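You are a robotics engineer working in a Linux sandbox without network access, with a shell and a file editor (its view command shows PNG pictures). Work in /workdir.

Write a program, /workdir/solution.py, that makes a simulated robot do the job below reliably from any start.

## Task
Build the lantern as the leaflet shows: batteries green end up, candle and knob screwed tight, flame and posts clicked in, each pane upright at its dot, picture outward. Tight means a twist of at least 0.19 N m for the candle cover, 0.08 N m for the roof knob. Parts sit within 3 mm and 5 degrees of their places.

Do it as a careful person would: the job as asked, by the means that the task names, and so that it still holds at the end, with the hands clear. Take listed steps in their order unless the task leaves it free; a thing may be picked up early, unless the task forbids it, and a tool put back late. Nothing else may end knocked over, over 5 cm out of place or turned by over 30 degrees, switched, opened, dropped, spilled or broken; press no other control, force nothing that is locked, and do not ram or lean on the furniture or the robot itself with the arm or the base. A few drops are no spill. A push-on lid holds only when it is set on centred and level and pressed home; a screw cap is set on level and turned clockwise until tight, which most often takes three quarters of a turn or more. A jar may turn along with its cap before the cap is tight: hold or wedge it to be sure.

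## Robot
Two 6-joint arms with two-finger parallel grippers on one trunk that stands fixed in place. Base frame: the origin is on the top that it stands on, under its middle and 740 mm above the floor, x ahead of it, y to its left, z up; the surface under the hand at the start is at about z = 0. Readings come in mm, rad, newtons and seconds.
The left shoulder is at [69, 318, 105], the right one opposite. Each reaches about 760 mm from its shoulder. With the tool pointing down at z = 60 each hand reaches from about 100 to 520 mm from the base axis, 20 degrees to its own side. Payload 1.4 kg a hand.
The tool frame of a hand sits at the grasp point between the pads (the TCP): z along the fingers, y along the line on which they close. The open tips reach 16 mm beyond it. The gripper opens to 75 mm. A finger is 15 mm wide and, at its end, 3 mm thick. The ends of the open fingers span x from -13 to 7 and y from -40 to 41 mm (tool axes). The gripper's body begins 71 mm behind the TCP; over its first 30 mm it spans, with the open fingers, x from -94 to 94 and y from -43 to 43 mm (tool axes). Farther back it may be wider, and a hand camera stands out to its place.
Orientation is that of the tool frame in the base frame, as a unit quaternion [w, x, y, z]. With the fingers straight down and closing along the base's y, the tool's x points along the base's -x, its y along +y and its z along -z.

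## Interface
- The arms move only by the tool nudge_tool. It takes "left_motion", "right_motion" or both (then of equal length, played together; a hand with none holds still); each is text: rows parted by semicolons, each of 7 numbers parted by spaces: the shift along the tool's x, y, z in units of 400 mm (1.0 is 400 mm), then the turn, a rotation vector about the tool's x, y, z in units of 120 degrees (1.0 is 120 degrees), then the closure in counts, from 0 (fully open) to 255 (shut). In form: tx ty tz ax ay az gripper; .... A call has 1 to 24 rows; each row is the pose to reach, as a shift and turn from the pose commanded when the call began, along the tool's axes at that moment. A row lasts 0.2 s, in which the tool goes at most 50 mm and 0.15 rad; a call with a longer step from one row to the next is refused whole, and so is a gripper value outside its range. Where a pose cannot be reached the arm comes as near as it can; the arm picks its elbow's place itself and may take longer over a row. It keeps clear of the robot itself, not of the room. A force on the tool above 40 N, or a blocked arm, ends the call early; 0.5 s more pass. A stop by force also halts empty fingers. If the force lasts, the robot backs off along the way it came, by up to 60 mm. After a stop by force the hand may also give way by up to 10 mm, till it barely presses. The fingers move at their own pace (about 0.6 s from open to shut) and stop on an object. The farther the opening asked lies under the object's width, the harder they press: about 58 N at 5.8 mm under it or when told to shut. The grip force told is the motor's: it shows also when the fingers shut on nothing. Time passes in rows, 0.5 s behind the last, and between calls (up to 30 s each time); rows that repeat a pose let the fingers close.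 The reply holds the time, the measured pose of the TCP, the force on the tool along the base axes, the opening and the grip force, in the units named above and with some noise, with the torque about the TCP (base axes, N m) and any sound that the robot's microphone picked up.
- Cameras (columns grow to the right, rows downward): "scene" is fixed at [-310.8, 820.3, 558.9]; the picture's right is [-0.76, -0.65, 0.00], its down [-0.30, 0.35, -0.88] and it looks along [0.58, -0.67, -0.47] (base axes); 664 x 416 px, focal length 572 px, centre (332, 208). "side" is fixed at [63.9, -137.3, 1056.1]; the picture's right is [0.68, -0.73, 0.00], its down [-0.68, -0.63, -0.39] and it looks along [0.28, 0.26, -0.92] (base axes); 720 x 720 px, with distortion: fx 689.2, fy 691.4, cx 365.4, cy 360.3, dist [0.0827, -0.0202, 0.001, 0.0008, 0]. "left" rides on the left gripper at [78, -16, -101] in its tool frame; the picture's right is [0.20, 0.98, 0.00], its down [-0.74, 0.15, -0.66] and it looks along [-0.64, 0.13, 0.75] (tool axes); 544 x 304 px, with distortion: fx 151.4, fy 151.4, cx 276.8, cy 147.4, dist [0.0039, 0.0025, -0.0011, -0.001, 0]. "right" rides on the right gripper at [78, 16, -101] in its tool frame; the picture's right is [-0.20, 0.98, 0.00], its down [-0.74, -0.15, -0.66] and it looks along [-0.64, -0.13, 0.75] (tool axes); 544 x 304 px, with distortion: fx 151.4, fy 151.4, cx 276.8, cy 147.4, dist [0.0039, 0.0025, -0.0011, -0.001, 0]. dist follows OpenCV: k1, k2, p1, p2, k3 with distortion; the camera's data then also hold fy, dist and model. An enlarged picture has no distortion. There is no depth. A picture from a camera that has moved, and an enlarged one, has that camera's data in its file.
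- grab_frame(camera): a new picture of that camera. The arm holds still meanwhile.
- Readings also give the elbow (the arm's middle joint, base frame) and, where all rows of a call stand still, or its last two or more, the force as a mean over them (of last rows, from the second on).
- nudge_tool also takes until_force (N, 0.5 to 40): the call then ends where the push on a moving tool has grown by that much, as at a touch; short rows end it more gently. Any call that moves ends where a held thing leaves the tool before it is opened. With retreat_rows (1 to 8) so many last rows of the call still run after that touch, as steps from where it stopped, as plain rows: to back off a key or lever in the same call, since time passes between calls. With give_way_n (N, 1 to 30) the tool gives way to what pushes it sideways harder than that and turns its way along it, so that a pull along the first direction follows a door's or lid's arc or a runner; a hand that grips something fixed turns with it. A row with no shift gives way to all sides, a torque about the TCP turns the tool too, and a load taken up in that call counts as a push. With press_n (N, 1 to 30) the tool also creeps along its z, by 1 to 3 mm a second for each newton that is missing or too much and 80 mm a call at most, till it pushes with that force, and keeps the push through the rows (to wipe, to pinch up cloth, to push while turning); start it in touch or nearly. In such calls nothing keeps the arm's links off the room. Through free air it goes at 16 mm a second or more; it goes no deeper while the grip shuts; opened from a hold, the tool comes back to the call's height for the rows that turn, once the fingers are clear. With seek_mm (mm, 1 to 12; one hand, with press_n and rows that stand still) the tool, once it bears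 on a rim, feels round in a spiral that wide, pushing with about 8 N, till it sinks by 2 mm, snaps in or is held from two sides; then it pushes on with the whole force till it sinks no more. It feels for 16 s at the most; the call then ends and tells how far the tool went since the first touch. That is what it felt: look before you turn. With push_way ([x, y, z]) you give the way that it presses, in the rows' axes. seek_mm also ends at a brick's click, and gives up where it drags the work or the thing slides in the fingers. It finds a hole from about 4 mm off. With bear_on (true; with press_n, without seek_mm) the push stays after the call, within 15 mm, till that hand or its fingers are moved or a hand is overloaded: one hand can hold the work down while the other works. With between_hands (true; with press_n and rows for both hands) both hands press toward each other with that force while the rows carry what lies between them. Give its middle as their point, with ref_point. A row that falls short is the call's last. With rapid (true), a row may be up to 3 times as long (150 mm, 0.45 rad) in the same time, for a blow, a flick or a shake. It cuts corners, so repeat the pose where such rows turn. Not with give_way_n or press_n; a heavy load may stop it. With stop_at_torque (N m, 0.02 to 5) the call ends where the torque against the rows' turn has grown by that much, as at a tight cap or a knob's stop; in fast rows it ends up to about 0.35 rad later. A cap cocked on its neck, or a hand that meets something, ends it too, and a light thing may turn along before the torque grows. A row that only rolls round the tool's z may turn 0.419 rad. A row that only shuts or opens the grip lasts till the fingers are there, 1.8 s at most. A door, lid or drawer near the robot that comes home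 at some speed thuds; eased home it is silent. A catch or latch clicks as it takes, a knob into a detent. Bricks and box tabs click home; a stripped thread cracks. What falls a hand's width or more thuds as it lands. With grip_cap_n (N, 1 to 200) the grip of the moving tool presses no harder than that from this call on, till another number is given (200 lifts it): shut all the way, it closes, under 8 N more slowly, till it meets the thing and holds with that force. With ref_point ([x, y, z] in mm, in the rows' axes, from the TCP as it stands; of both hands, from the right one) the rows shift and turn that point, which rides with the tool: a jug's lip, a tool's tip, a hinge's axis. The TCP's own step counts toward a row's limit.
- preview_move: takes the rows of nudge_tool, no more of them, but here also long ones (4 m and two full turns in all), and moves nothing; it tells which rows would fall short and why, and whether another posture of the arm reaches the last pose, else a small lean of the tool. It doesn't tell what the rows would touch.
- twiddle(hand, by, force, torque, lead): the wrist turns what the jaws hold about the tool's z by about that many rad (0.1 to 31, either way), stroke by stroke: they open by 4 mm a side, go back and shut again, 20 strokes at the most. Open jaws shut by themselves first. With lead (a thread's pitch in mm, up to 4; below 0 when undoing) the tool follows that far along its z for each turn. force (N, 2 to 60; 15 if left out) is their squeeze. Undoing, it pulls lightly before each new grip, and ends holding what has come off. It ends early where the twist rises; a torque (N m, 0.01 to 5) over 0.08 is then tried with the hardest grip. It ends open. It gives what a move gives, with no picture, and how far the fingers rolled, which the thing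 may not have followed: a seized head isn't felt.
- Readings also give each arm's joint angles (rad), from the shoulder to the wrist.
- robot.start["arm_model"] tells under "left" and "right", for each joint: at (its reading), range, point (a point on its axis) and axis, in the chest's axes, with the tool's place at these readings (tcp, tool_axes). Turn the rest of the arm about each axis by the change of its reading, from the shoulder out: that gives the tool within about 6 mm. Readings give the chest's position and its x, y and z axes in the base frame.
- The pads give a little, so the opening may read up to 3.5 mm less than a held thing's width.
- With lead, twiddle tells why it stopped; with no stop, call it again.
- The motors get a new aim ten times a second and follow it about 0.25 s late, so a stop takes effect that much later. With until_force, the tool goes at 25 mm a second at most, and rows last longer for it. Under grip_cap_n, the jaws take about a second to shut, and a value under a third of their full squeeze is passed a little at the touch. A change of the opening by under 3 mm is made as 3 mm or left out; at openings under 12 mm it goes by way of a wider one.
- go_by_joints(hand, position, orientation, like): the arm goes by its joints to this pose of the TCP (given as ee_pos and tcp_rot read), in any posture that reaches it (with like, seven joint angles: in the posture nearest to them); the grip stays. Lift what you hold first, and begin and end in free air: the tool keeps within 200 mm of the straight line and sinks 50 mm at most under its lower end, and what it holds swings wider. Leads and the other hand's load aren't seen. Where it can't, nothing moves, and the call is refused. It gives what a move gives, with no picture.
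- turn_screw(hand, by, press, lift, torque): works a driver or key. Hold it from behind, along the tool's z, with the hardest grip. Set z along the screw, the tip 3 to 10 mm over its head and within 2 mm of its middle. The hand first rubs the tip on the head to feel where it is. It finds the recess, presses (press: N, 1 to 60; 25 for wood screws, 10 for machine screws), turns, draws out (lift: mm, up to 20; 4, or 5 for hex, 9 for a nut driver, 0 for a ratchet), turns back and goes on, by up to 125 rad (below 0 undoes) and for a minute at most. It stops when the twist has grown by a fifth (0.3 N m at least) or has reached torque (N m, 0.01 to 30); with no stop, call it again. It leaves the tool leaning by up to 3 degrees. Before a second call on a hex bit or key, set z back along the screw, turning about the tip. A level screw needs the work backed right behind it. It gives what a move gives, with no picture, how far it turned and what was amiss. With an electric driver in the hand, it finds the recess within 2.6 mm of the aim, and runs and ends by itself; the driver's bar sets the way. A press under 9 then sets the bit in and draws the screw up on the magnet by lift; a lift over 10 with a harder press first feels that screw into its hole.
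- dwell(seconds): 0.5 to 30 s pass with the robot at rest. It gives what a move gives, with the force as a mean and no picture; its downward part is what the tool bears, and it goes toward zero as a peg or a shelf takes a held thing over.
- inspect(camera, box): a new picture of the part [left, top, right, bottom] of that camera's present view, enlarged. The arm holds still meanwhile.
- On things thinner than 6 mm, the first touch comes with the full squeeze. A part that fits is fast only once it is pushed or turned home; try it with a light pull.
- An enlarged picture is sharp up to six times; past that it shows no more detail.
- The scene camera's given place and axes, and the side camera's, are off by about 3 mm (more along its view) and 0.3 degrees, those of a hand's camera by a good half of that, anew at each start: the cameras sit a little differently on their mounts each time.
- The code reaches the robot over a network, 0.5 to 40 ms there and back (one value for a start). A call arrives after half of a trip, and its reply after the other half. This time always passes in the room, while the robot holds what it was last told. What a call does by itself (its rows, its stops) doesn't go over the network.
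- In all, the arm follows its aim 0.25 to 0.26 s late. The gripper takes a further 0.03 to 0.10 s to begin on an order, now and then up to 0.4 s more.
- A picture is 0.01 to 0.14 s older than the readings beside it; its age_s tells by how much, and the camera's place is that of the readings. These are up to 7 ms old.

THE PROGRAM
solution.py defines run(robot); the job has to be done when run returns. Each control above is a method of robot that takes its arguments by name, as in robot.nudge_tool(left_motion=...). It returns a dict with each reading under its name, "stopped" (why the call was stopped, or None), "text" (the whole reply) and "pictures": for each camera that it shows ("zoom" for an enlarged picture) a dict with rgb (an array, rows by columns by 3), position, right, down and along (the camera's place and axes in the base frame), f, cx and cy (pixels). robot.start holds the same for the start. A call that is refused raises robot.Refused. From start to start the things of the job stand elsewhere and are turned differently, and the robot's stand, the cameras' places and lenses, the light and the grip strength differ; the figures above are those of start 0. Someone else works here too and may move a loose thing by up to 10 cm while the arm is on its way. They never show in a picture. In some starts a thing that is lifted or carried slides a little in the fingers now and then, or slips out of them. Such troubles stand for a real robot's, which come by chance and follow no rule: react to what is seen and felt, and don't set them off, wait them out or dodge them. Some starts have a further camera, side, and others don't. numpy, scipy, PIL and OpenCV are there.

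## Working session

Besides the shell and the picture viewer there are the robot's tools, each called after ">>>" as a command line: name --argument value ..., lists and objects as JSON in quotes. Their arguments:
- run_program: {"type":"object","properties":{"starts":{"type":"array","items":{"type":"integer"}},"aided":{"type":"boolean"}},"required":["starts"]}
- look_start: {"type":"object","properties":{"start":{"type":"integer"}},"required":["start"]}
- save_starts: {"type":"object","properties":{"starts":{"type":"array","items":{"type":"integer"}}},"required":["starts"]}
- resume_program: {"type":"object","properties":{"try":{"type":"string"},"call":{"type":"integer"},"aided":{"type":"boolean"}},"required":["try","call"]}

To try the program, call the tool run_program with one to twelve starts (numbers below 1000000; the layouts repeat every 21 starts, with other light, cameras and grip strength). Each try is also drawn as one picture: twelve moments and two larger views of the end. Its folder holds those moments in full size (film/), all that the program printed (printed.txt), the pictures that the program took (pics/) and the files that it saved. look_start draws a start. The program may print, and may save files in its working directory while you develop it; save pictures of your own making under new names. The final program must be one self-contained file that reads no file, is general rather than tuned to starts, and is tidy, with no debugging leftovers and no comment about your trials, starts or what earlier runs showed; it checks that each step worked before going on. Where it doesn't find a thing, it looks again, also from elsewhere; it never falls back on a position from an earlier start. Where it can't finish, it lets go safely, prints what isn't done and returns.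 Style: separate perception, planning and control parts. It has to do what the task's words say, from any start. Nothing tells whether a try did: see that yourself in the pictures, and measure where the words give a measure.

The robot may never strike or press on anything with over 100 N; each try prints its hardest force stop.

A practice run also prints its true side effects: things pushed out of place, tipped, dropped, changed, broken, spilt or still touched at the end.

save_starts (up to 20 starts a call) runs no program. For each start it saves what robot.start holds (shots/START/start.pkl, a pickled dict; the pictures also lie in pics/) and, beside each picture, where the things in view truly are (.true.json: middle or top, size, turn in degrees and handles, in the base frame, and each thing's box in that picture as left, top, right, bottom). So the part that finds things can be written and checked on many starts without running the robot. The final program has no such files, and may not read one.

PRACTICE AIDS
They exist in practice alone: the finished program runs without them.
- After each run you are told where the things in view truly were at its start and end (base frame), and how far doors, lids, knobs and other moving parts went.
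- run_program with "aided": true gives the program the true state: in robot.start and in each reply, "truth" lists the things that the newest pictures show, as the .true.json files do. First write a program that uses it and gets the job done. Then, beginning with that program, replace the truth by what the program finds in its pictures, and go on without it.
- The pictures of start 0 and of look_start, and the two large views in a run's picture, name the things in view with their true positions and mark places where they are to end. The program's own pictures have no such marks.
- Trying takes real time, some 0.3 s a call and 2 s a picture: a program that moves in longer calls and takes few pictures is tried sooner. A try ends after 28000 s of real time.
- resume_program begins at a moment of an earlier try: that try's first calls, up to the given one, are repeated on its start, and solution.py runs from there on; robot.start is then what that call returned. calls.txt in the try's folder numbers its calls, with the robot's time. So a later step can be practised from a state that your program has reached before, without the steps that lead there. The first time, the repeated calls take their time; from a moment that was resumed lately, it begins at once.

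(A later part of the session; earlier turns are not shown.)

```bash
cd /workdir && cat src/f_belief.py src/g_eyes.py
```

```text
# ============================================================================
# Perception: the belief about arms, cameras and things
# ============================================================================

class Thing:
    """Something with an uncertain pose on its parent: a hand, another thing, or the table (None)."""

    def __init__(self, kind, local, parent=None):
        self.kind, self.local, self.parent = kind, local, parent
        self.slot, self.sightings, self.votes, self.lost = None, [], np.zeros(4), False


def root_of(thing):
    return thing if thing is None or thing.parent is None or thing.parent in HANDS else root_of(thing.parent)


def spreads(sideways=0.0, upward=0.0, tilt=0.0, yaw=0.0):
    return vec(sideways, sideways, upward, tilt, tilt, yaw)


class Belief:
    """One Kalman filter over the poses of all things and cameras, and the errors of the joints.

    A joint's error is the sum of: an offset, a bend under weight, play taken up by weight, play
    taken up by the last motion, and two leftovers that fade as the joint moves far or a little.
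    """

    JOINT_SPREADS = np.array([[0.045] * 6, [0, 0.002, 0.002, 0.01, 0.01, 0], [0, 0.004, 0.004, 0.004, 0.003, 0.002],
                              [0.001] + [0.0007] * 5, [0.0035] * 6, [0.0013] + [0.0008] * 5])
    PLAY = vec(0.0023, 0.0005, 0.0005, 0.0005, 0.0006, 0.0005)
    FADES = {4: 0.4, 5: 0.005}

    def __init__(self, start):
        self.x, self.P = np.zeros(0), np.zeros((0, 0))
        self.things, self.cameras, self.feet, self.fingers, self.joint_slots = [], {}, {}, {}, {}
        self.q, self.opening, self.lash, self.features, self.spare = {}, {}, {}, {}, []
        self.fixtures = FIXTURES + UNSEEN
        for hand in HANDS:
            self.feet[hand] = self._enter(Thing(None, arm_foot(hand)), vec(7, 7, 5, 0.015, 0.015, 0.002))
            self.joint_slots[hand] = self._grow(self.JOINT_SPREADS.ravel())
            self.x[self.joint_slots[hand]][18:24] = -self.PLAY
            self.fingers[hand] = {side: self._enter(Thing(FINGER_KINDS[side], shift(), hand), spreads(0.15, 0.15, 0.002, 0.002))
                                  for side in (-1, 1)}
            self.q[hand], self.lash[hand] = joints_of(hand, start), np.zeros(6)
        self.read(start)
        for name, picture in start["pictures"].items():
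            told = View(name, picture).told
            if name in HANDS:
                camera = Thing(None, inverse(tool_pose(arm_foot(name), self.q[name])) @ told, name)
                self.cameras[name] = self._enter(camera, vec(2, 2, 2.5, 0.005, 0.005, 0.005))
            else:
                self.cameras[name] = self._enter(Thing(None, told), vec(3, 3, 5, 0.005, 0.005, 0.005))

    def _grow(self, spread):
        slot = slice(len(self.x), len(self.x) + len(spread))
        self.x = np.concatenate([self.x, np.zeros(len(spread))])
        self.P = np.pad(self.P, (0, len(spread)))
        self.P[slot, slot] = np.diag(np.square(spread))
        return slot

    def _enter(self, thing, spread):
        thing.slot = self._grow(spread)
        return thing

    def add(self, kind, T, spread, parent=None, axes=None):
        thing = Thing(kind, T)
        thing.slot = self.spare.pop() if self.spare else self._grow(np.zeros(6))
        self.things.append(thing)
        self.put(thing, T, spread, parent, axes)
        return thing

    def family(self, thing):
        """A thing, and all that rides on it."""
        return [thing] + [member for t in self.things if t.parent is thing for member in self.family(t)]

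    def drop(self, thing):
        for member in self.family(thing):
            self.things.remove(member)
            self.spare.append(member.slot)

    def snapshot(self):
        return self.x.copy(), self.P.copy(), [(t, t.parent, t.local) for t in self.things]

    def restore(self, snapshot):
        self.x, self.P, things = snapshot
        for thing, parent, local in things:
            thing.parent, thing.local = parent, local

    def read(self, reading, approach=None):
        """Takes in the arms' readings; approach holds, by hand, the posture that the arm last came from."""
        for hand in HANDS:
            for q in ([approach[hand]] if approach and hand in approach else []) + [joints_of(hand, reading)]:
                self._turn_joints(hand, q)
            self.features[hand] = self._features(hand, self.q[hand])
            self.opening[hand] = float(reading[hand + "_width"])
            for side, finger in self.fingers[hand].items():
                finger.local = shift(0, side * self.opening[hand] / 2, 0)

    def _turn_joints(self, hand, q):
        travel = q - self.q[hand]
        self.q[hand], self.lash[hand] = q, self._lash(hand, q)
        for row, fade in self.FADES.items():
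            at = self.joint_slots[hand].start + 6 * row + np.arange(6)
            kept = np.exp(-(np.abs(travel) + min(np.abs(travel).max(), 0.004)) / fade)
            self.x[at] *= kept
            self.P[at] *= kept[:, None]
            self.P[:, at] *= kept
            self.P[at, at] += (1 - kept ** 2) * self.JOINT_SPREADS[row] ** 2

    def _lash(self, hand, q):
        """To which side each joint's play is taken up after a move to this read posture, from -1 to 1."""
        play = np.maximum(-self.x[self.joint_slots[hand]][18:24], 0.001)
        return np.clip(self.lash[hand] + (q - self.q[hand]) / play, -1, 1)

    def _features(self, hand, q, kept=(1.0, 1.0)):
        torque = joint_screws(arm_foot(hand), q)[1]
        terms = np.ones(6), torque, np.tanh(torque / 0.05), self._lash(hand, q), np.ones(6) * kept[0], np.ones(6) * kept[1]
        return np.hstack([np.diag(term) for term in terms])

    def joint_error(self, hand, q=None):
        """True less read angles: now, or as expected in another read posture."""
        features = self.features[hand]
        if q is not None:
            features = self._features(hand, q, [np.exp(-np.abs(q - self.q[hand]) / fade) for fade in self.FADES.values()])
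        return features @ self.x[self.joint_slots[hand]]

    def posture(self, hand):
        return self.q[hand] + self.joint_error(hand)

    def reading_for(self, hand, posture):
        """The reading at which the arm will truly have this posture."""
        q = posture - self.joint_error(hand)
        for _ in range(4):
            q = posture - self.joint_error(hand, q)
        return q

    def frame(self, node, x=None):
        """The pose of a thing or of a hand's tool in the base frame, for this state."""
        x = self.x if x is None else x
        if node is None:
            return np.eye(4)
        if node in HANDS:
            return tool_pose(self.frame(self.feet[node], x), self.q[node] + self.features[node] @ x[self.joint_slots[node]])
        return self.frame(node.parent, x) @ node.local @ nudge_of(x[node.slot])

    def foot(self, hand):
        return self.frame(self.feet[hand])

    def held(self, hand):
        return next((thing for thing in self.things if thing.parent == hand), None)

    def _slope(self, node):
        """How the node's frame moves with the state, as twists in the base frame."""
        if node is None:
            return np.zeros((6, len(self.x)))
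        if node in HANDS:
            J = self._slope(self.feet[node])
            J[:, self.joint_slots[node]] = joint_screws(self.foot(node), self.posture(node))[0] @ self.features[node]
        else:
            J = self._slope(node.parent)
            J[:, node.slot] = adjoint(self.frame(node))
        return J

    def slope(self, node, other, at):
        """How the node moves against the other with the state, as twists in the frame at."""
        return adjoint(inverse(at)) @ (self._slope(node) - self._slope(other))

    def doubt(self, node, other, point):
        """The spread of a point of the node against the other, along the base axes and about them."""
        G = self.slope(node, other, shift(*point))
        return np.sqrt(np.maximum(np.diag(G @ self.P @ G.T), 0))

    def put(self, thing, T, spread, parent=None, axes=None):
        """Forgets where a thing was; it is now at T, with this spread along the given axes."""
        thing.parent, thing.local = parent, inverse(self.frame(parent)) @ T
        self.x[thing.slot], self.P[thing.slot], self.P[:, thing.slot] = 0, 0, 0
        self.loosen(thing, spread, axes)

    def loosen(self, thing, spread, axes=None):
        """Allows for a thing having moved by this much, along the base axes or along and about given ones."""
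        T = self.frame(thing)
        A = adjoint(inverse(T) @ (pose(None, T[:3, 3]) if axes is None else axes)) * spread
        self.P[thing.slot, thing.slot] += A @ A.T

    def jolt(self, thing, much=1.0):
        """Allows for a thing having slid in the fingers, or with all that it is part of over the table."""
        root = root_of(thing)
        if root.parent in HANDS:
            self.loosen(root, much * vec(4, 0.5, 4, 0.04, 0.16, 0.03), self.frame(root.parent) @ shift(0, 0, 6))
        else:
            self.loosen(root, much * spreads(6, 0, 0, 0.1))

    def hand_over(self, thing, parent):
        """Lets a thing ride on another parent from where it is."""
        T = self.frame(thing)
        F = np.eye(len(self.x))
        F[thing.slot] = self.slope(thing, parent, T)
        self.P = F @ self.P @ F.T
        thing.parent, thing.local, self.x[thing.slot] = parent, inverse(self.frame(parent)) @ T, 0

    def turn(self, thing, angle):
        """Counts a thing's own axes as turned about its z."""
        A = adjoint(turn_z(-angle))
        thing.local = thing.local @ turn_z(angle)
        self.P[thing.slot] = A @ self.P[thing.slot]
        self.P[:, thing.slot] = self.P[:, thing.slot] @ A.T

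    def pin(self, thing, other, axes, spread):
        """Takes in that a thing's pose against the other is right within this spread (infinite where unknown)."""
        known = np.isfinite(spread)
        G = self.slope(thing, other, axes)[known]
        K = np.linalg.solve(G @ self.P @ G.T + np.diag(spread[known] ** 2), G @ self.P).T
        self.correct(0, K @ G @ self.P)

    def correct(self, change, gain):
        self.x = self.x + change
        self.P = self.P - (gain + gain.T) / 2
        for thing in self.things:
            thing.local, self.x[thing.slot] = thing.local @ nudge_of(self.x[thing.slot]), 0

    def balls(self, hand):
        """The balls that fill an arm as it stands."""
        centres, radii = arm_balls(self.foot(hand), self.posture(hand)[None], hand_balls(hand, self.opening[hand]))
        return centres[0], radii


# ============================================================================
# Perception: looking at things
# ============================================================================

class Eyes:
    """Takes pictures and corrects the belief by them."""

    ENOUGH, GOOD = 0.42, 0.7
    BLUR = vec(0.08, 0.08, 0.08, 0.0015, 0.0015, 0.0015)

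    def __init__(self, robot, belief):
        self.robot, self.belief = robot, belief
        self.lenses = {name: View(name, picture) for name, picture in robot.start["pictures"].items()}

    def eye(self, camera):
        return self.belief.frame(self.belief.cameras[camera])

    def whole(self, camera):
        return View(camera, self.robot.grab_frame(camera=camera)["pictures"][camera], self.lenses[camera].grey)

    def part(self, camera, box):
        reply = self.robot.inspect(camera=camera, box=[int(round(v)) for v in box])
        return View(camera, reply["pictures"]["zoom"], self.lenses[camera].grey)

    def panorama(self, camera):
        """All that a camera sees, pieced together from enlarged pictures."""
        lens, count = self.lenses[camera], 3 if camera in HANDS else 2
        size = vec(lens.width, lens.height)
        span = size / (count - 0.1)
        corners = itertools.product(*np.linspace(0, size - span, count).T)
        tiles = [self.robot.inspect(camera=camera, box=[int(v) for v in (*low, *(low + span))])["pictures"]["zoom"] for low in corners]
        focal = tiles[0]["f"]
        gain = focal / lens.focal[0]
        centre, canvas = (lens.centre + 0.5) * gain, np.zeros((*(size[::-1] * gain).astype(int), 3), np.uint8)
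        for tile in tiles:
            k = focal / tile["f"]
            warp = np.column_stack([k * np.eye(2), centre - 0.5 - k * vec(tile["cx"] - 0.5, tile["cy"] - 0.5)])
            cv2.warpAffine(np.asarray(tile["rgb"], np.uint8), warp, canvas.shape[1::-1], canvas, borderMode=cv2.BORDER_TRANSPARENT)
        return View(camera, dict(tiles[0], rgb=canvas, f=focal, fy=focal, cx=centre[0], cy=centre[1]), lens.grey).trimmed(0.022)

    def close_up(self, camera, points, margin):
        """An enlarged picture of these points and so many mm around them; None if they are out of view."""
        lens, local = self.lenses[camera], apply(inverse(self.eye(camera)), points)
        pixels = lens.project(local)
        seen = lens.inside(pixels, 4)
        if not seen.any():
            return None
        size = vec(lens.width, lens.height)
        border = margin * lens.focal[0] / local[seen, 2].min()
        low, high = pixels[seen].min(0) - border, pixels[seen].max(0) + border
        half = size / 2 * np.clip(((high - low) / size).max(), 1 / 6, 1)
        middle = np.clip((low + high) / 2, half, size - half)
        return self.part(camera, np.concatenate([middle - half, middle + half]))

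    def screens(self, camera, x=None):
        """What may hide something from a camera: bodies in its frame, and the arms' balls."""
        belief = self.belief
        back = inverse(belief.frame(belief.cameras[camera], x))
        things = belief.things + [finger for hand in HANDS for finger in belief.fingers[hand].values()]
        bodies = {thing: (back @ belief.frame(thing, x), thing.kind.shape.solids, thing.kind.skin) for thing in things}
        bodies.update({hand: (back @ belief.frame(hand, x), PALM, 2.0) for hand in HANDS})
        centres, radii = (np.concatenate(a) for a in zip(*([b[-COARSE_BALLS:] for b in belief.balls(hand)] for hand in HANDS)))
        centres = apply(back, centres)
        outside = np.linalg.norm(centres, axis=1) > radii + 3
        return bodies, (centres[outside], radii[outside])

    def sees(self, camera, points, but=()):
        """Which of these points a camera has in view."""
        local = apply(inverse(self.eye(camera)), points)
        bodies, balls = self.screens(camera)
        covered = hidden(local, [body for thing, body in bodies.items() if thing not in but], balls)
        return self.lenses[camera].inside(self.lenses[camera].project(local), 4) & ~covered

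    def study(self, view, things, jolts=True):
        """Corrects the belief by a picture. Tells for each thing in view the share of its edges that were found."""
        shares, things, tried = {}, list(things), set()
        if view is None:
            return shares
        fit, K = self.fit(view, things)
        while True:
            seen = {t: share for t, share, count in zip(things, fit.support, fit.counts) if count >= 8}
            shares.update(seen)
            if not seen:
                return shares
            worst = min(seen, key=seen.get)
            if jolts and seen[worst] < self.GOOD and root_of(worst) not in tried:
                tried.add(root_of(worst))
                fit, K = self.second_opinion(view, things, worst, fit, K)
            elif seen[worst] >= self.ENOUGH:
                self.accept(fit, K)
                return shares
            elif len(seen) > 1:
                things = [t for t in seen if t is not worst]
                fit, K = self.fit(view, things)
            else:
                return shares

    def accept(self, fit, K, only=None):
        """Takes a fit into the belief; or only what it tells of some things."""
        change, gain = K @ fit.x, K @ (np.eye(len(fit.x)) - fit.cov) @ K.T
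        if only:
            others = np.ones(len(change), bool)
            for thing in only:
                others[thing.slot] = False
            change[others], gain[np.ix_(others, others)] = 0, 0
        self.belief.correct(change, gain)

    def second_opinion(self, view, things, suspect, fit, K):
        """Fits again as if one thing had been jolted, and keeps that if it explains much more."""
        before, k = self.belief.P.copy(), things.index(suspect)
        self.belief.jolt(suspect)
        other, other_K = self.fit(view, things)
        gain = np.dot(other.support, other.counts) - np.dot(fit.support, fit.counts)
        if other.support[k] > max(fit.support[k] + 0.14, 0.58) and gain > 7:
            trace("jolted", suspect.kind.name, fit.support[k], other.support[k])
            return other, other_K
        self.belief.P = before
        return fit, K

    def fit(self, view, things):
        """Fits things to a picture. Gives the fit, and how the state follows from its unknowns."""
        belief, camera = self.belief, self.belief.cameras[view.camera]
        middles = [shift(*t.kind.middle) for t in things]
        weight = np.tile(vec(1, 1, 1, 50, 50, 50), len(things))
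        G = np.vstack([belief.slope(t, camera, belief.frame(t) @ M) for t, M in zip(things, middles)]) * weight[:, None]
        blur = (np.tile(self.BLUR, len(things)) * weight) ** 2
        values, vectors = np.linalg.eigh(G @ belief.P @ G.T + np.diag(blur))
        standard = vectors / np.sqrt(values)
        K, B = belief.P @ G.T @ standard, (blur / weight)[:, None] * standard

        def places(u):
            x = belief.x + K @ u
            back = inverse(belief.frame(camera, x))
            return [back @ belief.frame(t, x) @ M @ nudge_of(b) @ inverse(M) for t, M, b in zip(things, middles, (B @ u).reshape(-1, 6))]

        def screens(u):
            bodies, balls = self.screens(view.camera, x=belief.x + K @ u)
            return [([body for other, body in bodies.items() if other is not t], balls) for t in things]

        return Fit([(view, t.kind.shape) for t in things], places, screens, len(values)), K

    def look(self, cameras, things, points, margin=14):
        """Studies a close-up of these points from each camera that has them in view; tells the best shares."""
        best = {}
        for camera in cameras:
            if camera in self.lenses and self.sees(camera, points, but=things).any():
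                for thing, share in self.study(self.close_up(camera, points, margin), things).items():
                    best[thing] = max(best.get(thing, 0), share)
        return best
```

```bash
cd /workdir && cat src/h_find.py
```

```text
# ============================================================================
# Perception: finding things
# ============================================================================

def lying(kind, roll=0.0):
    """A kind on its side, with its middle over the origin."""
    T = turn_y(math.pi / 2) @ turn_z(roll) @ shift(0, 0, -kind.middle[2])
    return shift(0, 0, -apply(T, kind.points)[:, 2].min()) @ T


def on_axis(*heights):
    return np.outer(heights, UP)


class Quarry:
    """How to look for a kind: how many there are, the material that some of its points show, the pitch
    of the search, how it may rest at first and after a fall, and the parts (kind, pose) that it holds."""

    def __init__(self, count, material, keys, pitch, rests=(shift(),), falls=(), load=(), lean=0.002, rise=0.15):
        self.count, self.material, self.keys, self.pitch = count, MATERIAL_INDEX[material], keys, pitch
        self.rests, self.falls, self.load, self.lean, self.rise = list(rests), list(falls), list(load), lean, rise


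PANE_SLOTS = {"green": (60, -40), "blue": (-60, 40), "pink": (-60, -40), "yellow": (60, 40)}
QUARRIES = {
    BASE: Quarry(1, "brown", ring(55, BASE_TOP, count=8), 6),
    ROOF: Quarry(1, "slate", ring(38, 28, count=6), 6),
    FRAME: Quarry(1, "brown", ring(55, 8, count=8), 6, [shift(z=18)], [shift()]),
    COVER: Quarry(1, "wax", on_axis(31, 50), 5, falls=[lying(COVER)]),
    PANE_RACK: Quarry(1, "wood", ring(45, 14, count=8), 9, load=[(PANES[c], shift(x, y, 5)) for c, (x, y) in PANE_SLOTS.items()]),
    POST_RACK: Quarry(1, "wood", ring(22, 19, count=6), 5, load=[(POST, shift(x, 0, 19)) for x in (-78, -26, 26, 78)]),
    BATTERY: Quarry(3, "lime", on_axis(44), 2.5, falls=[lying(BATTERY), shift(z=5)]),
    FLAME: Quarry(1, "orange", on_axis(17), 2.5, [lying(FLAME), shift(z=8)], lean=0.03, rise=3),
    KNOB: Quarry(1, "red", on_axis(18), 3, [shift(z=6)], [lying(KNOB)], rise=8),
    BAR: Quarry(0, "wood", ring(15, 17, count=4), 7),
    POST: Quarry(0, "brown", on_axis(25, 50, 75, 100), 3.5, [], [lying(POST)]),
}
LANDMARKS = (BASE, ROOF, FRAME, COVER, PANE_RACK, POST_RACK)
TABLE_RANGE = ((20, 550), (-660, 660))
TABLE_SPOTS = box_corners(range(60, 540, 30), range(-630, 631, 30), (10,))
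LEAFLET_SPOTS = box_corners(range(470, 690, 6), range(-450, 450, 6), (0,))
LEAFLET_REST = turn_z(-math.pi / 2) @ turn_x(-0.425)


class Colours:
    """For each material, how much each pixel of a picture is like it."""

    def __init__(self, view):
        self.view, self.tones = view, view.tones(cv2.GaussianBlur(view.rgb, (0, 0), 1.0))
        self.maps, self.sighted = {}, []

    def at(self, material, points):
        """The likeness at points in the camera's frame; NaN out of view."""
        if material not in self.maps:
            self.maps[material] = np.pad(likeness(self.tones, material, 2.5), 1, constant_values=np.nan)
        view, depth = self.view, np.maximum(points[..., 2], 1e-3)
        u, v = (np.clip(points[..., k] / depth * view.focal[k] + view.centre[k] + 1.5, 0, size + 1).astype(np.int32)
                for k, size in enumerate((view.width, view.height)))
        return self.maps[material][v, u]


def probes(parts, eye, step):
    """Pairs of points just inside and outside the outlines of parts (kind, pose), and the materials inside."""
    rows = []
    for kind, T in parts:
        E = kind.shape.edges(apply(inverse(T), eye))
        E = E[E[:, 10] == 0]
        rows.append(np.column_stack([apply(T, E[:, :3]), E[:, 3:6] @ T[:3, :3].T, E[:, 6:9] @ T[:3, :3].T, E[:, 9]]))
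    E = np.vstack(rows)
    E = E[::1 + len(E) // 120]
    sight = unit(E[:, :3] - eye)
    out = unit(np.cross(E[:, 3:6], sight))
    out *= -np.sign((out * E[:, 6:9]).sum(1))[:, None] * step
    bodies = [(shift(*-eye) @ T, kind.shape.solids, -0.35) for kind, T in parts]
    rim = ~hidden(E[:, :3] + out - eye + (300 if len(parts) == 1 else 0) * sight, bodies)
    return E[rim, :3] - out[rim], E[rim, :3] + out[rim], E[rim, 9].astype(int)


def hunches(colours, eye, parts, spots, pitch, span):
    """For each spot on the table: how well the outlines of parts fit there at best, and at which yaw."""
    reach = max(np.linalg.norm(apply(T, kind.points)[:, :2], axis=1).max() for kind, T in parts)
    yaws = np.linspace(0, span, int(span * reach / pitch / 1.5) + 1, endpoint=False)
    scores = np.zeros((len(spots), len(yaws)))
    cells = np.unique(np.round(unit(spots - eye[:3, 3]) * 3), axis=0, return_inverse=True)[1].ravel()
    for cell in range(cells.max() + 1):
        some = np.flatnonzero(cells == cell)
        middle = spots[some].mean(0)
        origins = apply(inverse(eye), spots[some]).astype(np.float32)[:, None]
        step = max(0.7 * pitch, 2 * norm(middle - eye[:3, 3]) / colours.view.focal[0])
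        for k, yaw in enumerate(yaws):
            inner, outer, materials = probes([(kind, turn_z(yaw) @ T) for kind, T in parts], eye[:3, 3] - middle, step)
            for material in np.unique(materials):
                a, b = (colours.at(material, origins + (side[materials == material] @ eye[:3, :3]).astype(np.float32))
                        for side in (inner, outer))
                scores[some, k] += np.nan_to_num((a - b) / (a + b + 0.25), nan=0.1).clip(-0.1, 0.55).sum(1) / len(materials) / 0.55
    return scores.max(1), yaws[scores.argmax(1)]


class Finder:
    """Searches undistorted pictures for things, enters them in the belief and keeps count of their sightings."""

    def __init__(self, belief, eyes):
        self.belief, self.eyes = belief, eyes
        self.paper, self.covered = np.zeros(len(LEAFLET_SPOTS)), np.zeros(len(TABLE_SPOTS))
        self.settled = False

    # ---- what is known

    def loose(self, kind=None):
        """The things that stand on the table by themselves, the surest first."""
        things = [t for t in self.belief.things if t.parent is None and t.kind in QUARRIES and kind in (None, t.kind) and not t.lost]
        return sorted(things, key=lambda t: -self.merit(t))

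    def merit(self, thing):
        return sum(np.clip(quality - 0.42, -0.15, 0.5) * min(count / 30, 1) for _, quality, count in thing.sightings)

    def sure(self, thing):
        """Whether a thing has shown well from different sides."""
        eyes = np.array([eye for eye, quality, _ in thing.sightings if quality > 0.56]).reshape(-1, 3)
        rays = unit(eyes - apply(self.belief.frame(thing), thing.kind.middle))
        return len(rays) > 1 and (rays @ rays.T).min() < 0.96 and self.merit(thing) > 0.55

    def missing(self):
        return [kind for kind, quarry in QUARRIES.items() if sum(self.sure(t) for t in self.loose(kind)) < quarry.count]

    def overlaps(self, thing, share=0.3):
        """Whether a better known thing takes up the same room."""
        points = apply(self.belief.frame(thing), 0.7 * thing.kind.points + 0.3 * thing.kind.middle)
        for other in self.belief.things:
            root, alike = root_of(other), other.kind is thing.kind
            if root is not thing and not root.lost and root.parent is None and (self.merit(root) >= self.merit(thing) if alike else root.kind in LANDMARKS and self.sure(root)):
                local = apply(inverse(self.belief.frame(other)), points)
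                depth = np.min([solid.distance(local) for solid in other.kind.shape.solids], axis=0)
                if (depth < (9 if alike else -1)).mean() > share:
                    return True
        return False

    # ---- sighting known things

    def fit(self, colours, things):
        """Fits things, with all that they carry. Gives the fit, its gain, and for each thing its quality and its count of edges."""
        parts = [t for t in self.belief.things if root_of(t) in things]
        fit, K = self.eyes.fit(colours.view, parts)
        counts = np.array([[count * (root_of(t) is thing) for t, count in zip(parts, fit.counts)] for thing in things])
        plausible = fit.x @ fit.x < 24 + 5 * len(parts)
        return fit, K, plausible * (counts @ fit.quality) / np.maximum(counts.sum(1), 14), counts.sum(1)

    def note(self, colours, thing, quality, count):
        thing.sightings.append((self.eyes.eye(colours.view.camera)[:3, 3], quality, count))
        trace("sight", thing.kind.name, round(quality, 2), count, self.belief.frame(thing)[:3, 3])
        if quality >= 0.5:
            for part in self.belief.family(thing):
                colours.sighted.append(part)
                if quality > 0.6 and root_of(part).kind is not BASE or len(self.belief.family(thing)) == 1:
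                    self.orient(colours, part)

    def sight(self, colours, thing, least):
        """Fits one thing to a picture and notes how well it showed. Tells whether that was this well."""
        fit, K, (quality,), (count,) = self.fit(colours, [thing])
        if count < 14 * len(fit.counts) or quality < least and not thing.sightings:
            return False
        if quality >= least:
            beyond_doubt = thing.kind in LANDMARKS and quality > 0.72 and count > 60 and fit.x @ fit.x < 12 + 4 * len(fit.counts)
            self.eyes.accept(fit, K, None if beyond_doubt else self.belief.family(thing))
        self.note(colours, thing, quality, count)
        return quality >= least

    def in_view(self, colours, thing):
        parts = self.belief.family(thing)
        points = np.vstack([apply(self.belief.frame(t), t.kind.points[::3]) for t in parts])
        local = apply(inverse(self.eyes.eye(colours.view.camera)), points)
        return (colours.view.inside(colours.view.project(local)) & self.eyes.sees(colours.view.camera, points, parts)).mean() > 0.25

    def take_bearings(self, colours):
        """Corrects the camera's pose by the known landmarks that agree with each other; gives these."""
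        things = [t for t in self.loose() if t.kind in LANDMARKS and self.merit(t) > 0.2 and self.in_view(colours, t)]
        while things:
            fit, K, quality, counts = self.fit(colours, things)
            trace("bearings", "", [t.kind.name for t in things], quality * 100, counts, round(float(fit.x @ fit.x), 1))
            if quality.min() > 0.52 and np.dot(quality - 0.45, counts) > 18:
                self.eyes.accept(fit, K)
                for sighting in zip(things, quality, counts):
                    self.note(colours, *sighting)
                break
            del things[quality.argmin()]
        return things

    def orient(self, colours, thing):
        """Turns the base by its dots, the frame by its stand and a pane by its picture, where the outline cannot tell."""
        camera, T = colours.view.camera, self.belief.frame(thing)
        back = inverse(self.eyes.eye(camera))
        if thing.kind is BASE:
            dots = apply(T, [(x * DOT_REACH, y * DOT_REACH, BASE_TOP) for x, y in SIDES.values()])
            for k, colour in enumerate(SIDES):
                thing.votes += np.roll(np.nan_to_num(colours.at(MATERIAL_INDEX[colour], apply(back, dots))), -k)
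        elif thing.kind is FRAME:
            for k in (0, 1):
                ledges = apply(T @ turn_z(k * math.pi / 2), box_corners(range(-24, 25, 12), (-70, 70), (-14,)))
                thing.votes[k] += np.nansum(colours.at(MATERIAL_INDEX["wood"], apply(back, ledges[self.eyes.sees(camera, ledges)])))
        elif thing.kind in PANES.values():
            side = unit(apply(inverse(back @ T), vec(0, 0, 0)) - thing.kind.middle)[1]
            face = apply(T, box_corners(range(-30, 31, 5), (math.copysign(1.5, side),), range(24, 90, 5)))
            pixels = colours.view.project(apply(back, face[self.eyes.sees(camera, face, [thing])]))
            hues = sample(colours.tones, pixels[colours.view.inside(pixels)])[:, 1:]
            if abs(side) > 0.3 and len(hues) > 150:
                variety = np.mean(np.linalg.norm(hues - np.median(hues, axis=0), axis=1) > 0.3)
                trace("face", thing.kind.name, round(side, 2), round(variety, 2))
                thing.votes[0 if (variety > 0.2) == (side < 0) else 2] += abs(side)
        k = int(thing.votes.argmax())
        self.belief.turn(thing, k * math.pi / 2)
        thing.votes = np.roll(thing.votes, -k)

    # ---- searching

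    def explained(self, colours, kind, keys):
        """Which sets of key points show something of the same colour that has been sighted in this picture."""
        back = inverse(self.eyes.eye(colours.view.camera))
        bodies = [(back @ self.belief.frame(t), t.kind.shape.solids, 2.0) for t in colours.sighted
                  if t in self.belief.things and QUARRIES[kind].material in t.kind.shape.samples[:, 18:]]
        return hidden(3 * apply(back, keys.reshape(-1, 3)), bodies).reshape(keys.shape[:2]).mean(1) > 0.6

    def candidates(self, colours, kind, load, outline, rests):
        """The likeliest poses of a kind with its load, within an outline (x and y ranges), the best first."""
        quarry, eye = QUARRIES[kind], self.eyes.eye(colours.view.camera)
        spots = box_corners(*(np.arange(low, high, quarry.pitch) for low, high in outline), (0,))
        found = []
        for rest in rests:
            level = abs(rest[2, 2]) > 0.999
            keys = apply(rest, quarry.keys)
            keys = keys if level else (keys * UP)[:1]
            like = np.nan_to_num(colours.at(quarry.material, apply(inverse(eye), spots[:, None] + keys)), nan=0.1).mean(1)
            likely = np.argsort(-like)[:min(3000, (like > 0.12).sum())]
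            likely = likely[~self.explained(colours, kind, spots[likely, None] + keys)]
            if len(likely):
                folds = 1 if not level or any(k in PANES.values() for k, _ in load) else 4 if kind is BASE else kind.folds or np.inf
                parts = [(k, rest @ T) for k, T in [(kind, shift())] + load]
                scores, yaws = hunches(colours, eye, parts, spots[likely], quarry.pitch, 2 * math.pi / folds)
                found += [(score, standing(*spot, yaw) @ rest) for score, spot, yaw in zip(scores, spots[likely], yaws) if score > 0.3]
        best = []
        for score, T in sorted(found, key=lambda pair: -pair[0]):
            if all(norm(T[:3, 3] - other[:3, 3]) > max(4 * quarry.pitch, 0.4 * kind.radius) for other in best):
                best.append(T)
                trace("hunch", kind.name, round(score, 2), T[:3, 3])
                if len(best) > quarry.count + 1:
                    break
        return best

    def try_at(self, colours, thing, T):
        """Puts a thing where a camera seems to show it, as unsure as that camera's pose is. Tells whether it fits there."""
        belief, quarry, middle = self.belief, QUARRIES[thing.kind], apply(T, thing.kind.middle)
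        camera = belief.cameras[colours.view.camera]
        if self.explained(colours, thing.kind, apply(T, quarry.keys)[None])[0]:
            return False
        belief.put(thing, T, spreads(300, quarry.rise, quarry.lean, 1), axes=shift(*middle))
        ray = along(middle - belief.frame(camera)[:3, 3], middle)
        belief.pin(thing, camera, ray, vec(0.7 * quarry.pitch, 0.7 * quarry.pitch, *[np.inf] * 4))
        reach = np.linalg.norm((apply(T, thing.kind.points) - middle)[:, :2], axis=1).max()
        belief.pin(thing, camera, shift(*middle), vec(*[np.inf] * 5, min(quarry.pitch / reach, 0.25)))
        return not self.overlaps(thing) and self.sight(colours, thing, 0.58)

    def discover(self, colours, kind):
        """Enters the things of a kind that a picture shows."""
        belief, quarry = self.belief, QUARRIES[kind]
        for T in self.candidates(colours, kind, quarry.load, TABLE_RANGE, quarry.rests):
            thing = belief.add(kind, T, spreads())
            for part, local in quarry.load:
                lean = vec(0.6, 0.6, 0.3, 0.02, 0.02, 0.02) if part is POST else vec(0.6, 0.6, 0.3, 0.05, 0.003, 0.008)
                belief.add(part, T @ local, lean, thing, T @ local).votes[0] = 0.7
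            if not self.try_at(colours, thing, T):
                belief.drop(thing)

    def relocate(self, colours, thing, reach):
        """Searches a picture for a lost thing, this far round its last place."""
        belief, quarry, last = self.belief, QUARRIES[thing.kind], self.belief.frame(thing)
        load = [(t.kind, inverse(last) @ belief.frame(t)) for t in belief.family(thing)[1:]]
        outline = [(max(c - reach, low - 80), min(c + reach, high + 80)) for c, (low, high) in zip(last[:2, 3], TABLE_RANGE)]
        for T in self.candidates(colours, thing.kind, load, outline, quarry.rests + quarry.falls):
            for k in range(4 if thing.kind is BASE else 1):
                before = belief.snapshot()
                thing.sightings, thing.votes = [], np.zeros(4)
                if self.try_at(colours, thing, T @ turn_z(k * math.pi / 2)):
                    thing.lost = False
                    return
                belief.restore(before)

    def take_grey(self, view):
        """Learns the colour that the table top has for a camera."""
        points = box_corners(range(60, 540, 10), range(-400, 500, 10), (0,))
        pixels = view.project(apply(inverse(self.eyes.eye(view.camera)), points[self.eyes.sees(view.camera, points)]))
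        lens = self.eyes.lenses[view.camera]
        lens.table = np.vstack([lens.table, sample(view.rgb, pixels[view.inside(pixels)])])
        if len(lens.table) > 30:
            view.grey = lens.grey = np.log(np.median(lens.table, axis=0) + 8)

    def scan(self, view, reach=0.0):
        """Takes in one picture: sights what is known, gives up what does not show, and searches for what is wanted."""
        if not self.settled:
            self.take_grey(view)
        colours, eye = Colours(view), self.eyes.eye(view.camera)
        done = self.take_bearings(colours)
        for group in (LANDMARKS, [kind for kind in QUARRIES if kind not in LANDMARKS]):
            for thing in self.loose():
                if thing.kind in group and thing not in done and self.in_view(colours, thing):
                    unreal = not self.sight(colours, thing, 0.5) and self.merit(thing) < 0.08
                    if self.settled:
                        thing.lost = unreal and thing.kind is not BAR
                    elif unreal or self.overlaps(thing):
                        self.belief.drop(thing)
            for kind in group:
                if not self.settled and (kind in self.missing() or kind is BAR):
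                    self.discover(colours, kind)
        for thing in self.belief.things:
            if thing.lost and reach:
                self.relocate(colours, thing, reach)
        if not self.settled:
            self.paper += hunches(colours, eye, [(LEAFLET, LEAFLET_REST)], LEAFLET_SPOTS, 14, 0)[0]
        self.covered += self.eyes.sees(view.camera, TABLE_SPOTS) * np.minimum(450 / np.linalg.norm(TABLE_SPOTS - eye[:3, 3], axis=1), 1) ** 2

    def rest(self, thing):
        """Takes in that a small thing rests on the table, on a bar or in one, whichever is nearest."""
        belief, T = self.belief, self.belief.frame(thing)
        middle = apply(T, thing.kind.middle)
        on_bar = any(BAR.shape.solids[0].distance(apply(inverse(belief.frame(bar)), middle * (1, 1, 0) + UP * 8)) < 0 for bar in self.loose(BAR))
        if thing.kind is KNOB and tilt_of(T) < 0.5:
            belief.put(thing, standing(*T[:2, 3], 17 * on_bar), spreads(2.5, 0.4, 0.004, 0.01))
        elif thing.kind is FLAME and tilt_of(T) > 0.7 and not on_bar:
            belief.put(thing, standing(*middle[:2], 0, math.atan2(T[1, 2], T[0, 2])) @ lying(FLAME), spreads(2, 0.4, 0.04, 0.06), axes=shift(*middle))
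        elif thing.kind is FRAME and T[2, 3] > 9:
            stands = [t for t in belief.things if t.kind is STAND] or [belief.add(STAND, shift(), spreads())]
            belief.put(stands[0], flattened(T), spreads(1, 0.1, 0.002, 0.01))

    def settle(self):
        """Ends the survey: keeps the best of each kind, and sets up the obstacles round the kit."""
        belief = self.belief
        for kind, quarry in QUARRIES.items():
            for k, thing in enumerate(self.loose(kind)):
                if self.merit(thing) < 0.3 or self.overlaps(thing, 0.04) if kind is BAR else k >= quarry.count:
                    belief.drop(thing)
        for thing in self.loose():
            self.rest(thing)
        ys = np.concatenate([apply(belief.frame(t), t.kind.corners)[:, 1] for t in self.loose() if t.kind is not BAR])
        low, high = ys.min(), ys.max()
        among = (LEAFLET_SPOTS[:, 1] > low) & (LEAFLET_SPOTS[:, 1] < high)
        sheet = apply(shift(*LEAFLET_SPOTS[np.argmax(self.paper * among)]) @ LEAFLET_REST, LEAFLET.corners * (1.04, 1, 1.02))
        belief.fixtures = FIXTURES + [Solid(np.vstack([sheet - (10, 0, 0), sheet * (0, 1, 1) + (720, 0, 0)]))]
        for edge, way in ((low, -1), (high, 1)):
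            belief.fixtures += [Solid(box_corners((130, 720), (edge + way * gap, way * 1500), (0, top))) for gap, top in ((45, 45), (140, 230))]
        self.settled = True
```

```bash
cd /workdir && cat dev/tp.py dev/why.py dev/lg dev/lt; ls runs | tail -20; ls dev
```

```text
"""offline: survey -> plan the whole job with a teleporting worker"""
import sys,pickle,glob,time,os
sys.path.insert(0,'/workdir/dev')
from lib import *
import lib,scene,harness as H
np.set_printoptions(precision=0,suppress=True,linewidth=200)
lib.Eyes.fit=H._fit;lib.Eyes.study=H._study
def state(s):
    p=f'/workdir/dev/cache/{s}.pkl'
    if os.path.exists(p): return H.load(p)
    lib.trace=lambda *a:0
    st,D,T=pickle.load(open(sorted(glob.glob(f'/workdir/runs/*_start{s}/survey.pkl'))[-1],'rb'))
    b=Belief(st);eyes=Eyes(scene.Fake(st),b);f=Finder(b,eyes)
    for c,r,v in sorted(D,key=lambda d:d[0] not in HANDS):
        v.rgb=cv2.imdecode(v.rgb,1).astype(np.float32);v.trimmed(.022);b.read(r);f.scan(v)
    print(s,'missing',[k.name for k in f.missing()])
    f.settle();eyes.robot=None
    os.makedirs('/workdir/dev/cache',exist_ok=True)
    with open(p,'wb') as o: P=H._P(o);P.K=H._kinds();P.dump((b,f))
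    return b,f
class W(Worker):
    def pick(s,t,h,g): s.belief.put(t,s.belief.frame(h)@inverse(g),spreads(),h)
    def insert(s,t,seat):
        b,h=s.belief,t.parent
        room=Room(b,h,release_for(t.kind),ignore=[t],other=REST)
        c=rate(room,seat.place(b)@likenesses(t.kind)@inverse(t.local),seat.mouths[0]+10,least=-3)
        seat.local=seat.local@likenesses(t.kind)[c.argmin()]
        b.put(t,seat.place(b),spreads(),seat.parent);seat.occupant=t;seat.fast=True
    def set_down(s,t,p): s.belief.put(t,p,spreads());OUT.append('STOP')
    def slide(s,base,handles,goal):
        b=s.belief
        for _ in range(5):
            d,a=gap_between(b.frame(base),goal)
            if d<10 and a<.12: return
            hand,handle,grip,path=plan_slide(b,base,handles,goal)
            if hand is None: break
            OUT.append(f'SLIDE({d:.0f},{a/DEG:.0f})');base.local=path[-1]
        raise Trouble('cannot slide')
OUT=[];HOOK=None
def top(b,path,mark=None):
    im=np.full((400,720,3),255,np.uint8);px=lambda P:np.column_stack([360-P[:,1]/2,380-P[:,0]/2]).astype(np.int32)
    for s in b.fixtures: cv2.polylines(im,[cv2.convexHull(px(s.corners))],True,(160,160,160))
    for t in b.things:
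        for s in t.kind.shape.solids: cv2.polylines(im,[cv2.convexHull(px(apply(b.frame(t),s.corners)))],True,(0,0,255) if t is mark else (0,0,0))
    for h in HANDS: cv2.circle(im,tuple(px(arm_foot(h)[None,:3,3])[0].tolist()),26,(255,0,0))
    cv2.putText(im,path[-10:],(5,390),0,.6,(0,0,0));cv2.imwrite(path,im)
def one(s):
    b,f=state(s);OUT.clear();t0=time.process_time()
    for h in HANDS: b.q[h]=REST.copy();b.features[h]=b._features(h,REST)
    def tr(*a):
        if a[0]=='plan': OUT.append(f'{a[1][:3]}{a[3][0].upper()}{a[2]:.1f}')
        if a[0]=='detour': OUT.append(f'[{a[1]:.1f},{a[2]:.1f}]')
        if a[0]=='TROUBLE': OUT.append('!!'+a[2])
    lib.trace=tr
    j=Job.__new__(Job);j.belief=b;j.worker=W(b,None,None);j.scout=type('S',(),dict(finder=f,survey=lambda s:0))()
    def mend(t,seat):
        th=[x for x in b.things if x.kind is kind and root_of(x) is not j.base][0]
        OUT.append(f'at{b.frame(th)[:3,3]} pick{[round(pick_costs(b,h,th)[0].min(),1) for h in HANDS]} seat{[round(seat_costs(b,h,th,seat).min(),1) for h in HANDS]}'.replace('np.float64',''))
        top(b,f'/workdir/view/top{s}.png',th)
        if HOOK: HOOK(j,th,seat)
        raise KeyError
    j.mend=mend;j.prepare()
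    for j.doing,kind,seat in leaflet_steps(j.base):
        if not any(t.kind is kind and root_of(t) is not j.base for t in b.things): OUT.append('none');continue
        try: j.complete(kind,seat)
        except KeyError:
            t=next(t for t in b.things if t.kind is kind and root_of(t) is not j.base);b.put(t,seat.place(b),spreads(),seat.parent);seat.occupant=t
    print(s,'L',s%21,f'cpu{time.process_time()-t0:.0f}',' '.join(OUT),flush=True)
if __name__=='__main__':
    S=[int(a) for a in sys.argv[1:] if a.isdigit()] or [105,1]+list(range(107,126))
    import multiprocessing as mp
    with mp.Pool(2) as p: p.map(one,S,1)
import sys;sys.path.insert(0,'/workdir/dev')
import tp
from tp import *
np.set_printoptions(precision=2,suppress=True,linewidth=200)
def parts(b,h,room,Q):
    c,r=arm_balls(room.foot,Q[None],room.tool_balls);c=c[0];fixed=3;own=7;tool=len(room.tool_balls)
    out={'self':(np.linalg.norm(c[:tool,None]-c[None,-own:],axis=-1)-r[:tool,None]-r[-own:]).min()+4,'table':(c[:-fixed,2]-r[:-fixed]).min(),'mate':(cdist(c[:-fixed],room.mate[0])-room.mate[1]-r[:-fixed,None]).min()-10}
    for n,T,s in [(f'fix{i}',np.eye(4),s) for i,s in enumerate(b.fixtures)]+[(t.kind.name,b.frame(t),s) for t in b.things for s in t.kind.shape.solids]:
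        d=s.distance(apply(inverse(T),c[:-fixed]))-r[:-fixed];k=d.argmin()
        if d[k]<out.get(n,99): out[n]=d[k]
    return {k:round(float(v),1) for k,v in out.items() if v<3}
def hook(j,th,seat):
    b=j.belief;T=b.frame(th);print('==',th.kind.name,T[:3,3],'axis',T[:3,2],'yaw',yaw_of(T)/DEG)
    for h in HANDS:
        room=Room(b,h,open_for(th.kind),other=REST);tools=gripping(th.kind,T).reshape(-1,4,4);lift=hover_for(th.kind,T,tools)
        Q=postures(room.foot,tools);U=postures(room.foot,np.array([shift(0,0,z)@t for z,t in zip(lift,tools)]));sl=np.minimum(room.slack(Q),room.slack(U))
        gap=np.minimum(room.clearance(np.nan_to_num(Q)),room.clearance(np.nan_to_num(U)));score=np.minimum((sl-.05)*60,gap-1.5)
        for k in np.argsort(-score)[:3]:
            if sl[k]>-1: print(' ',h,f'slack{sl[k]:.2f} gap{gap[k]:.1f} tilt{180-tilt_of(tools[k])/DEG:.0f}',Q[k],parts(b,h,room,Q[k]),parts(b,h,room,U[k]))
tp.HOOK=hook
for s in sys.argv[1:]: tp.one(int(s))
#!/bin/bash
# last run's log
d=$(ls -d /workdir/runs/* | tail -1); sed 's/  */ /g; s/nudge_tool //' $d/log.txt | cut -c1-${1:-230}
#!/bin/bash
# traces only of a run (default last): lt [run] [width]
d=${1:-$(ls -d /workdir/runs/* | tail -1)}; [ -d "$d" ] || d=$(ls -d /workdir/runs/$1* | tail -1)
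grep -v '^  [cv][0-9]' $d/log.txt | sed 's/  */ /g' | cut -c1-${2:-150} | awk '/^ (aim|down|lower|push|screw|tighten)/{printf "%s",$0;n=1;next}{if(n)print "";n=0;print}END{print ""}'
024_start118
024_start119
024_start120
024_start121
024_start122
024_start123
024_start124
024_start125
025_start0
026_start0
027_start0
028_start113
029_start126
029_start127
029_start128
030_start126
030_start127
030_start128
031_start127
032_start113
__pycache__
aided.py
build.sh
cache
cal1.pkl
cal1.py
cal2.py
cal3.py
cal4.py
cal5.py
draw.py
ed.py
exp_batt.py
exp_cover.py
exp_fric.py
exp_fric2.py
exp_job.py
exp_screw.py
exp_self.py
exp_survey.py
fa.py
fb.py
fr.py
grip1.py
harness.py
k0.py
lg
lib.py
lt
prof.py
pv.py
reach.py
refine.py
resume.txt
scene.py
shapes.py
sheet.py
sv.py
t1.py
t2.py
t3.py
t4.py
t5.py
t6.py
t7.py
tf.py
tg.py
tp.py
truth.py
vb.py
vz.py
whole.py
why.py
```

```bash
cd /workdir && dev/lt runs/029_start127 400 | grep -v '^ *\(sight\|hunch\|bearings\|face\)' | tail -75 | cut -c1-420
```

```text
 again post 0.10337773805775999 [0.15 1.31]
 push 12 [0.38 1.36] False push 20 [0.38 0.19] True
 DONE post 3 [0.22 0.21]
=== t495 c608 real723 cpu37 post 3
 plan post 0.28 left 32 [ 0. 4.59 99.68]
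 aim [2.26 4.45] aim [2.77 2.45] down [ 0.53 -4.62] push 12 [0.4 1.48] False push 20 [0.09 0.12] True
 DONE post 4 [0.08 0.2 ]
=== t534 c648 real784 cpu38 post 4
 plan giraffe pane inf left 16 [-10.24 -0. 68.29]
 detour 3.21 inf
 slid [2.67 0.25]
 slid [1.57 0.03]
 plan giraffe pane 0.77 left 28 [-1.79 -0. 87.4 ]
 aim [2.33 5.29] aim [1.69 3.24] down [ 0.61 -4.93] lower [ 0.71 77.35] lower [ 1.02 49.39] lower [ 0.63 21.37] push 3 [ 0.92 -0.03] False
 DONE giraffe pane [ 0.54 -0.35]
=== t606 c723 real885 cpu42 giraffe pane
 plan fish pane inf left 16 [-10.24 0. 68.29]
 detour 1.34 inf
 slid [1.82 0.02]
 plan fish pane 0.5 left 28 [-1.79 0. 87.4 ]
 aim [3.24 3.94] aim [1.61 3.3 ] down [ 1.47 -4.49] lower [ 0.69 75.46] lower [ 0.51 46.39] lower [ 0.45 16.95] push 3 [ 1.17 -0.28] False
 DONE fish pane [ 0.32 -0.35]
=== t661 c782 real970 cpu44 fish pane
 plan flower pane inf left 16 [-10.24 0. 68.29]
 detour 1.37 inf
 slid [6.17 0.28]
 slid [2.07 0.02]
 plan flower pane 0.46 left 34 [-1.88 0. 86.96]
 aim [2.92 4.47] aim [1.41 2.56] down [ 0.6 -4.82] lower [ 0.87 77.22] lower [ 0.97 48.76] lower [ 1. 20.59] push 3 [ 2.13 -0.37] False
 DONE flower pane [ 0.47 -0.33]
=== t726 c856 real1083 cpu47 flower pane
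 plan butterfly pane inf left 16 [-10.24 0. 68.29]
 detour 2.62 inf
 slid [3.64 0.27]
 slid [0.85 0.02]
 plan butterfly pane 1.7 left 34 [-1.88 0. 86.96]
 aim [2.37 5.17] aim [1.9 2.71] down [ 0.86 -4.09] lower [ 0.51 77.41] lower [ 0.68 49. ] lower [ 0.93 19.98] push 3 [ 0.11 -0.17] False
 DONE butterfly pane [ 0.11 -0.51]
=== t800 c931 real1203 cpu50 butterfly pane
 plan top frame 0.22 right 32 [ 2.55 48. 11.84]
 aim [1.27 3.27] aim [0.95 2.41] down [ 0.64 -2.03] down [ 0.52 -6.67] push 3 [0.3 0.57] False
 DONE top frame [ 0.35 -0.33]
=== t829 c969 real1251 cpu51 top frame
 plan roof 0.57 left 32 [ 0. 5.45 60.84]
 aim [2.46 3.1 ] aim [1.33 3.45] down [ 0.88 -3.47] push 3 [2.91 1.3 ] False
 DONE roof [0.7 0.19]
=== t859 c1004 real1298 cpu52 roof
 plan knob 4.92 right 36 [-6.83 0. 18.75]
 detour 5.42 8.26
 aim [2.52 2.94] aim [0.61 0.54] down [ 0.31 -1.17] screw [0.6 0.6 0.08 8.57] screw [1. 1. 0.04 8.33] screw [1. 1.01 0.05 8.16] screw [1. 1. 0.1 7.91]
 TROUBLE roof knob Lost('lost sight of the knob')
shut:2247 < regrip:2476 < screw:2511 < fasten:2395 < insert:2409 < advance:2698 < complete:2686
=== CP 1078 t918 real1466 cpu55 trouble
Traceback (most recent call last):
 File "solution.py", line 17, in run
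 try: lib.run(robot)
 ~~~~~~~^^^^^^^
 File "/workdir/dev/lib.py", line 2754, in run
 job.build()
 ~~~~~~~~~^^
 File "/workdir/dev/lib.py", line 2662, in build
 self.complete(kind, seat)
 ~~~~~~~~~~~~~^^^^^^^^^^^^
 File "solution.py", line 6, in complete
 _complete(self,kind,seat);log(f'=== t{harness.Wrap.sim:.0f} c{harness.Wrap.calls} real{time.time()-harness.T0:.0f} cpu{time.process_time():.0f} {self.doing}')
 ~~~~~~~~~^^^^^^^^^^^^^^^^
 File "/workdir/dev/lib.py", line 2686, in complete
 self.advance(kind, seat, len(troubles))
 ~~~~~~~~~~~~^^^^^^^^^^^^^^^^^^^^^^^^^^^
 File "/workdir/dev/lib.py", line 2710, in advance
 (cost, hand, grip), thing = min(((plan_transfer(belief, t, seat), t) for t in things), key=lambda plan: plan[0][0])
 ~~~^^^^^^^^^^^^^^^^^^^^^^^^^^^^^^^^^^^^^^^^^^^^^^^^^^^^^^^^^^^^^^^^^^^^^^^^^^^^^^^^^^^^
ValueError: min() iterable argument is empty
```

```bash
cd /workdir && cat dev/exp_fric2.py | head -60; ls runs/030_start126 runs/031_start127
```

```text
import sys,pickle;sys.path.insert(0,'/workdir/dev')
from lib import *
import lib,harness
np.set_printoptions(precision=2,suppress=True,linewidth=200)
def run(robot):
    robot=harness.Wrap(robot);b=Belief(robot.start);arms=Arms(robot,b);h='left';D={}
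    arms.anchor(h);arms.follow(h,[b.posture(h)-vec(0,.5,0,0,0,0),REST],closure=0)
    q=vec(-.3,.15,1.6,1.0,.1,.3);F=arm_foot(h);T=tool_pose(F,q);arms.play(h,arms.paced(h,[arms.aim[h],q]))
    at=lambda z:postures(F,shift(0,0,z)@T)[0]
    def rec(tag,z): D.setdefault(tag,[]).append(twist_of(shift(*-T[:3,3]-z*UP)@tool_pose(F,b.q[h])@pose(T[:3,:3].T)))
    def gbj(z): arms._take(robot.go_by_joints(hand=h,position=(T[:3,3]+z*UP).tolist(),orientation=quaternion_of(T)));arms.aim[h]=at(z)
    for k in range(10): arms.play(h,[q]);rec('still1',0)
    for k in range(10): arms.play(h,[q]*5);rec('still5',0)
    for k in range(10): gbj(0);rec('gbj still',0)
    for tag,n,m,o in(('nudge1',1,0,{}),('nudge5',5,0,{}),('nudge2+4',2,4,{}),('until',3,0,dict(until_force=25)),('rapid',2,0,dict(rapid=True))):
        for k in range(16):
            z=4*(-1)**k;arms.play(h,list(np.linspace(arms.aim[h],at(z),n+1)[1:])+[at(z)]*m,**o);rec(tag+('^' if z>0 else 'v'),z)
    for k in range(16): z=4*(-1)**k;gbj(z);rec('gbj'+('^' if z>0 else 'v'),z)
    for tag,v in D.items(): v=np.array(v)*[1,1,1,1e3,1e3,1e3];harness.log('R',tag,'mean',v.mean(0),'sd',v.std(0))
runs/030_start126:
calls.txt
film
film.png
fric.pkl
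log.txt
pics
printed.txt
solution.py

runs/031_start127:
calls.txt
film
film.png
log.txt
pics
printed.txt
solution.py
```

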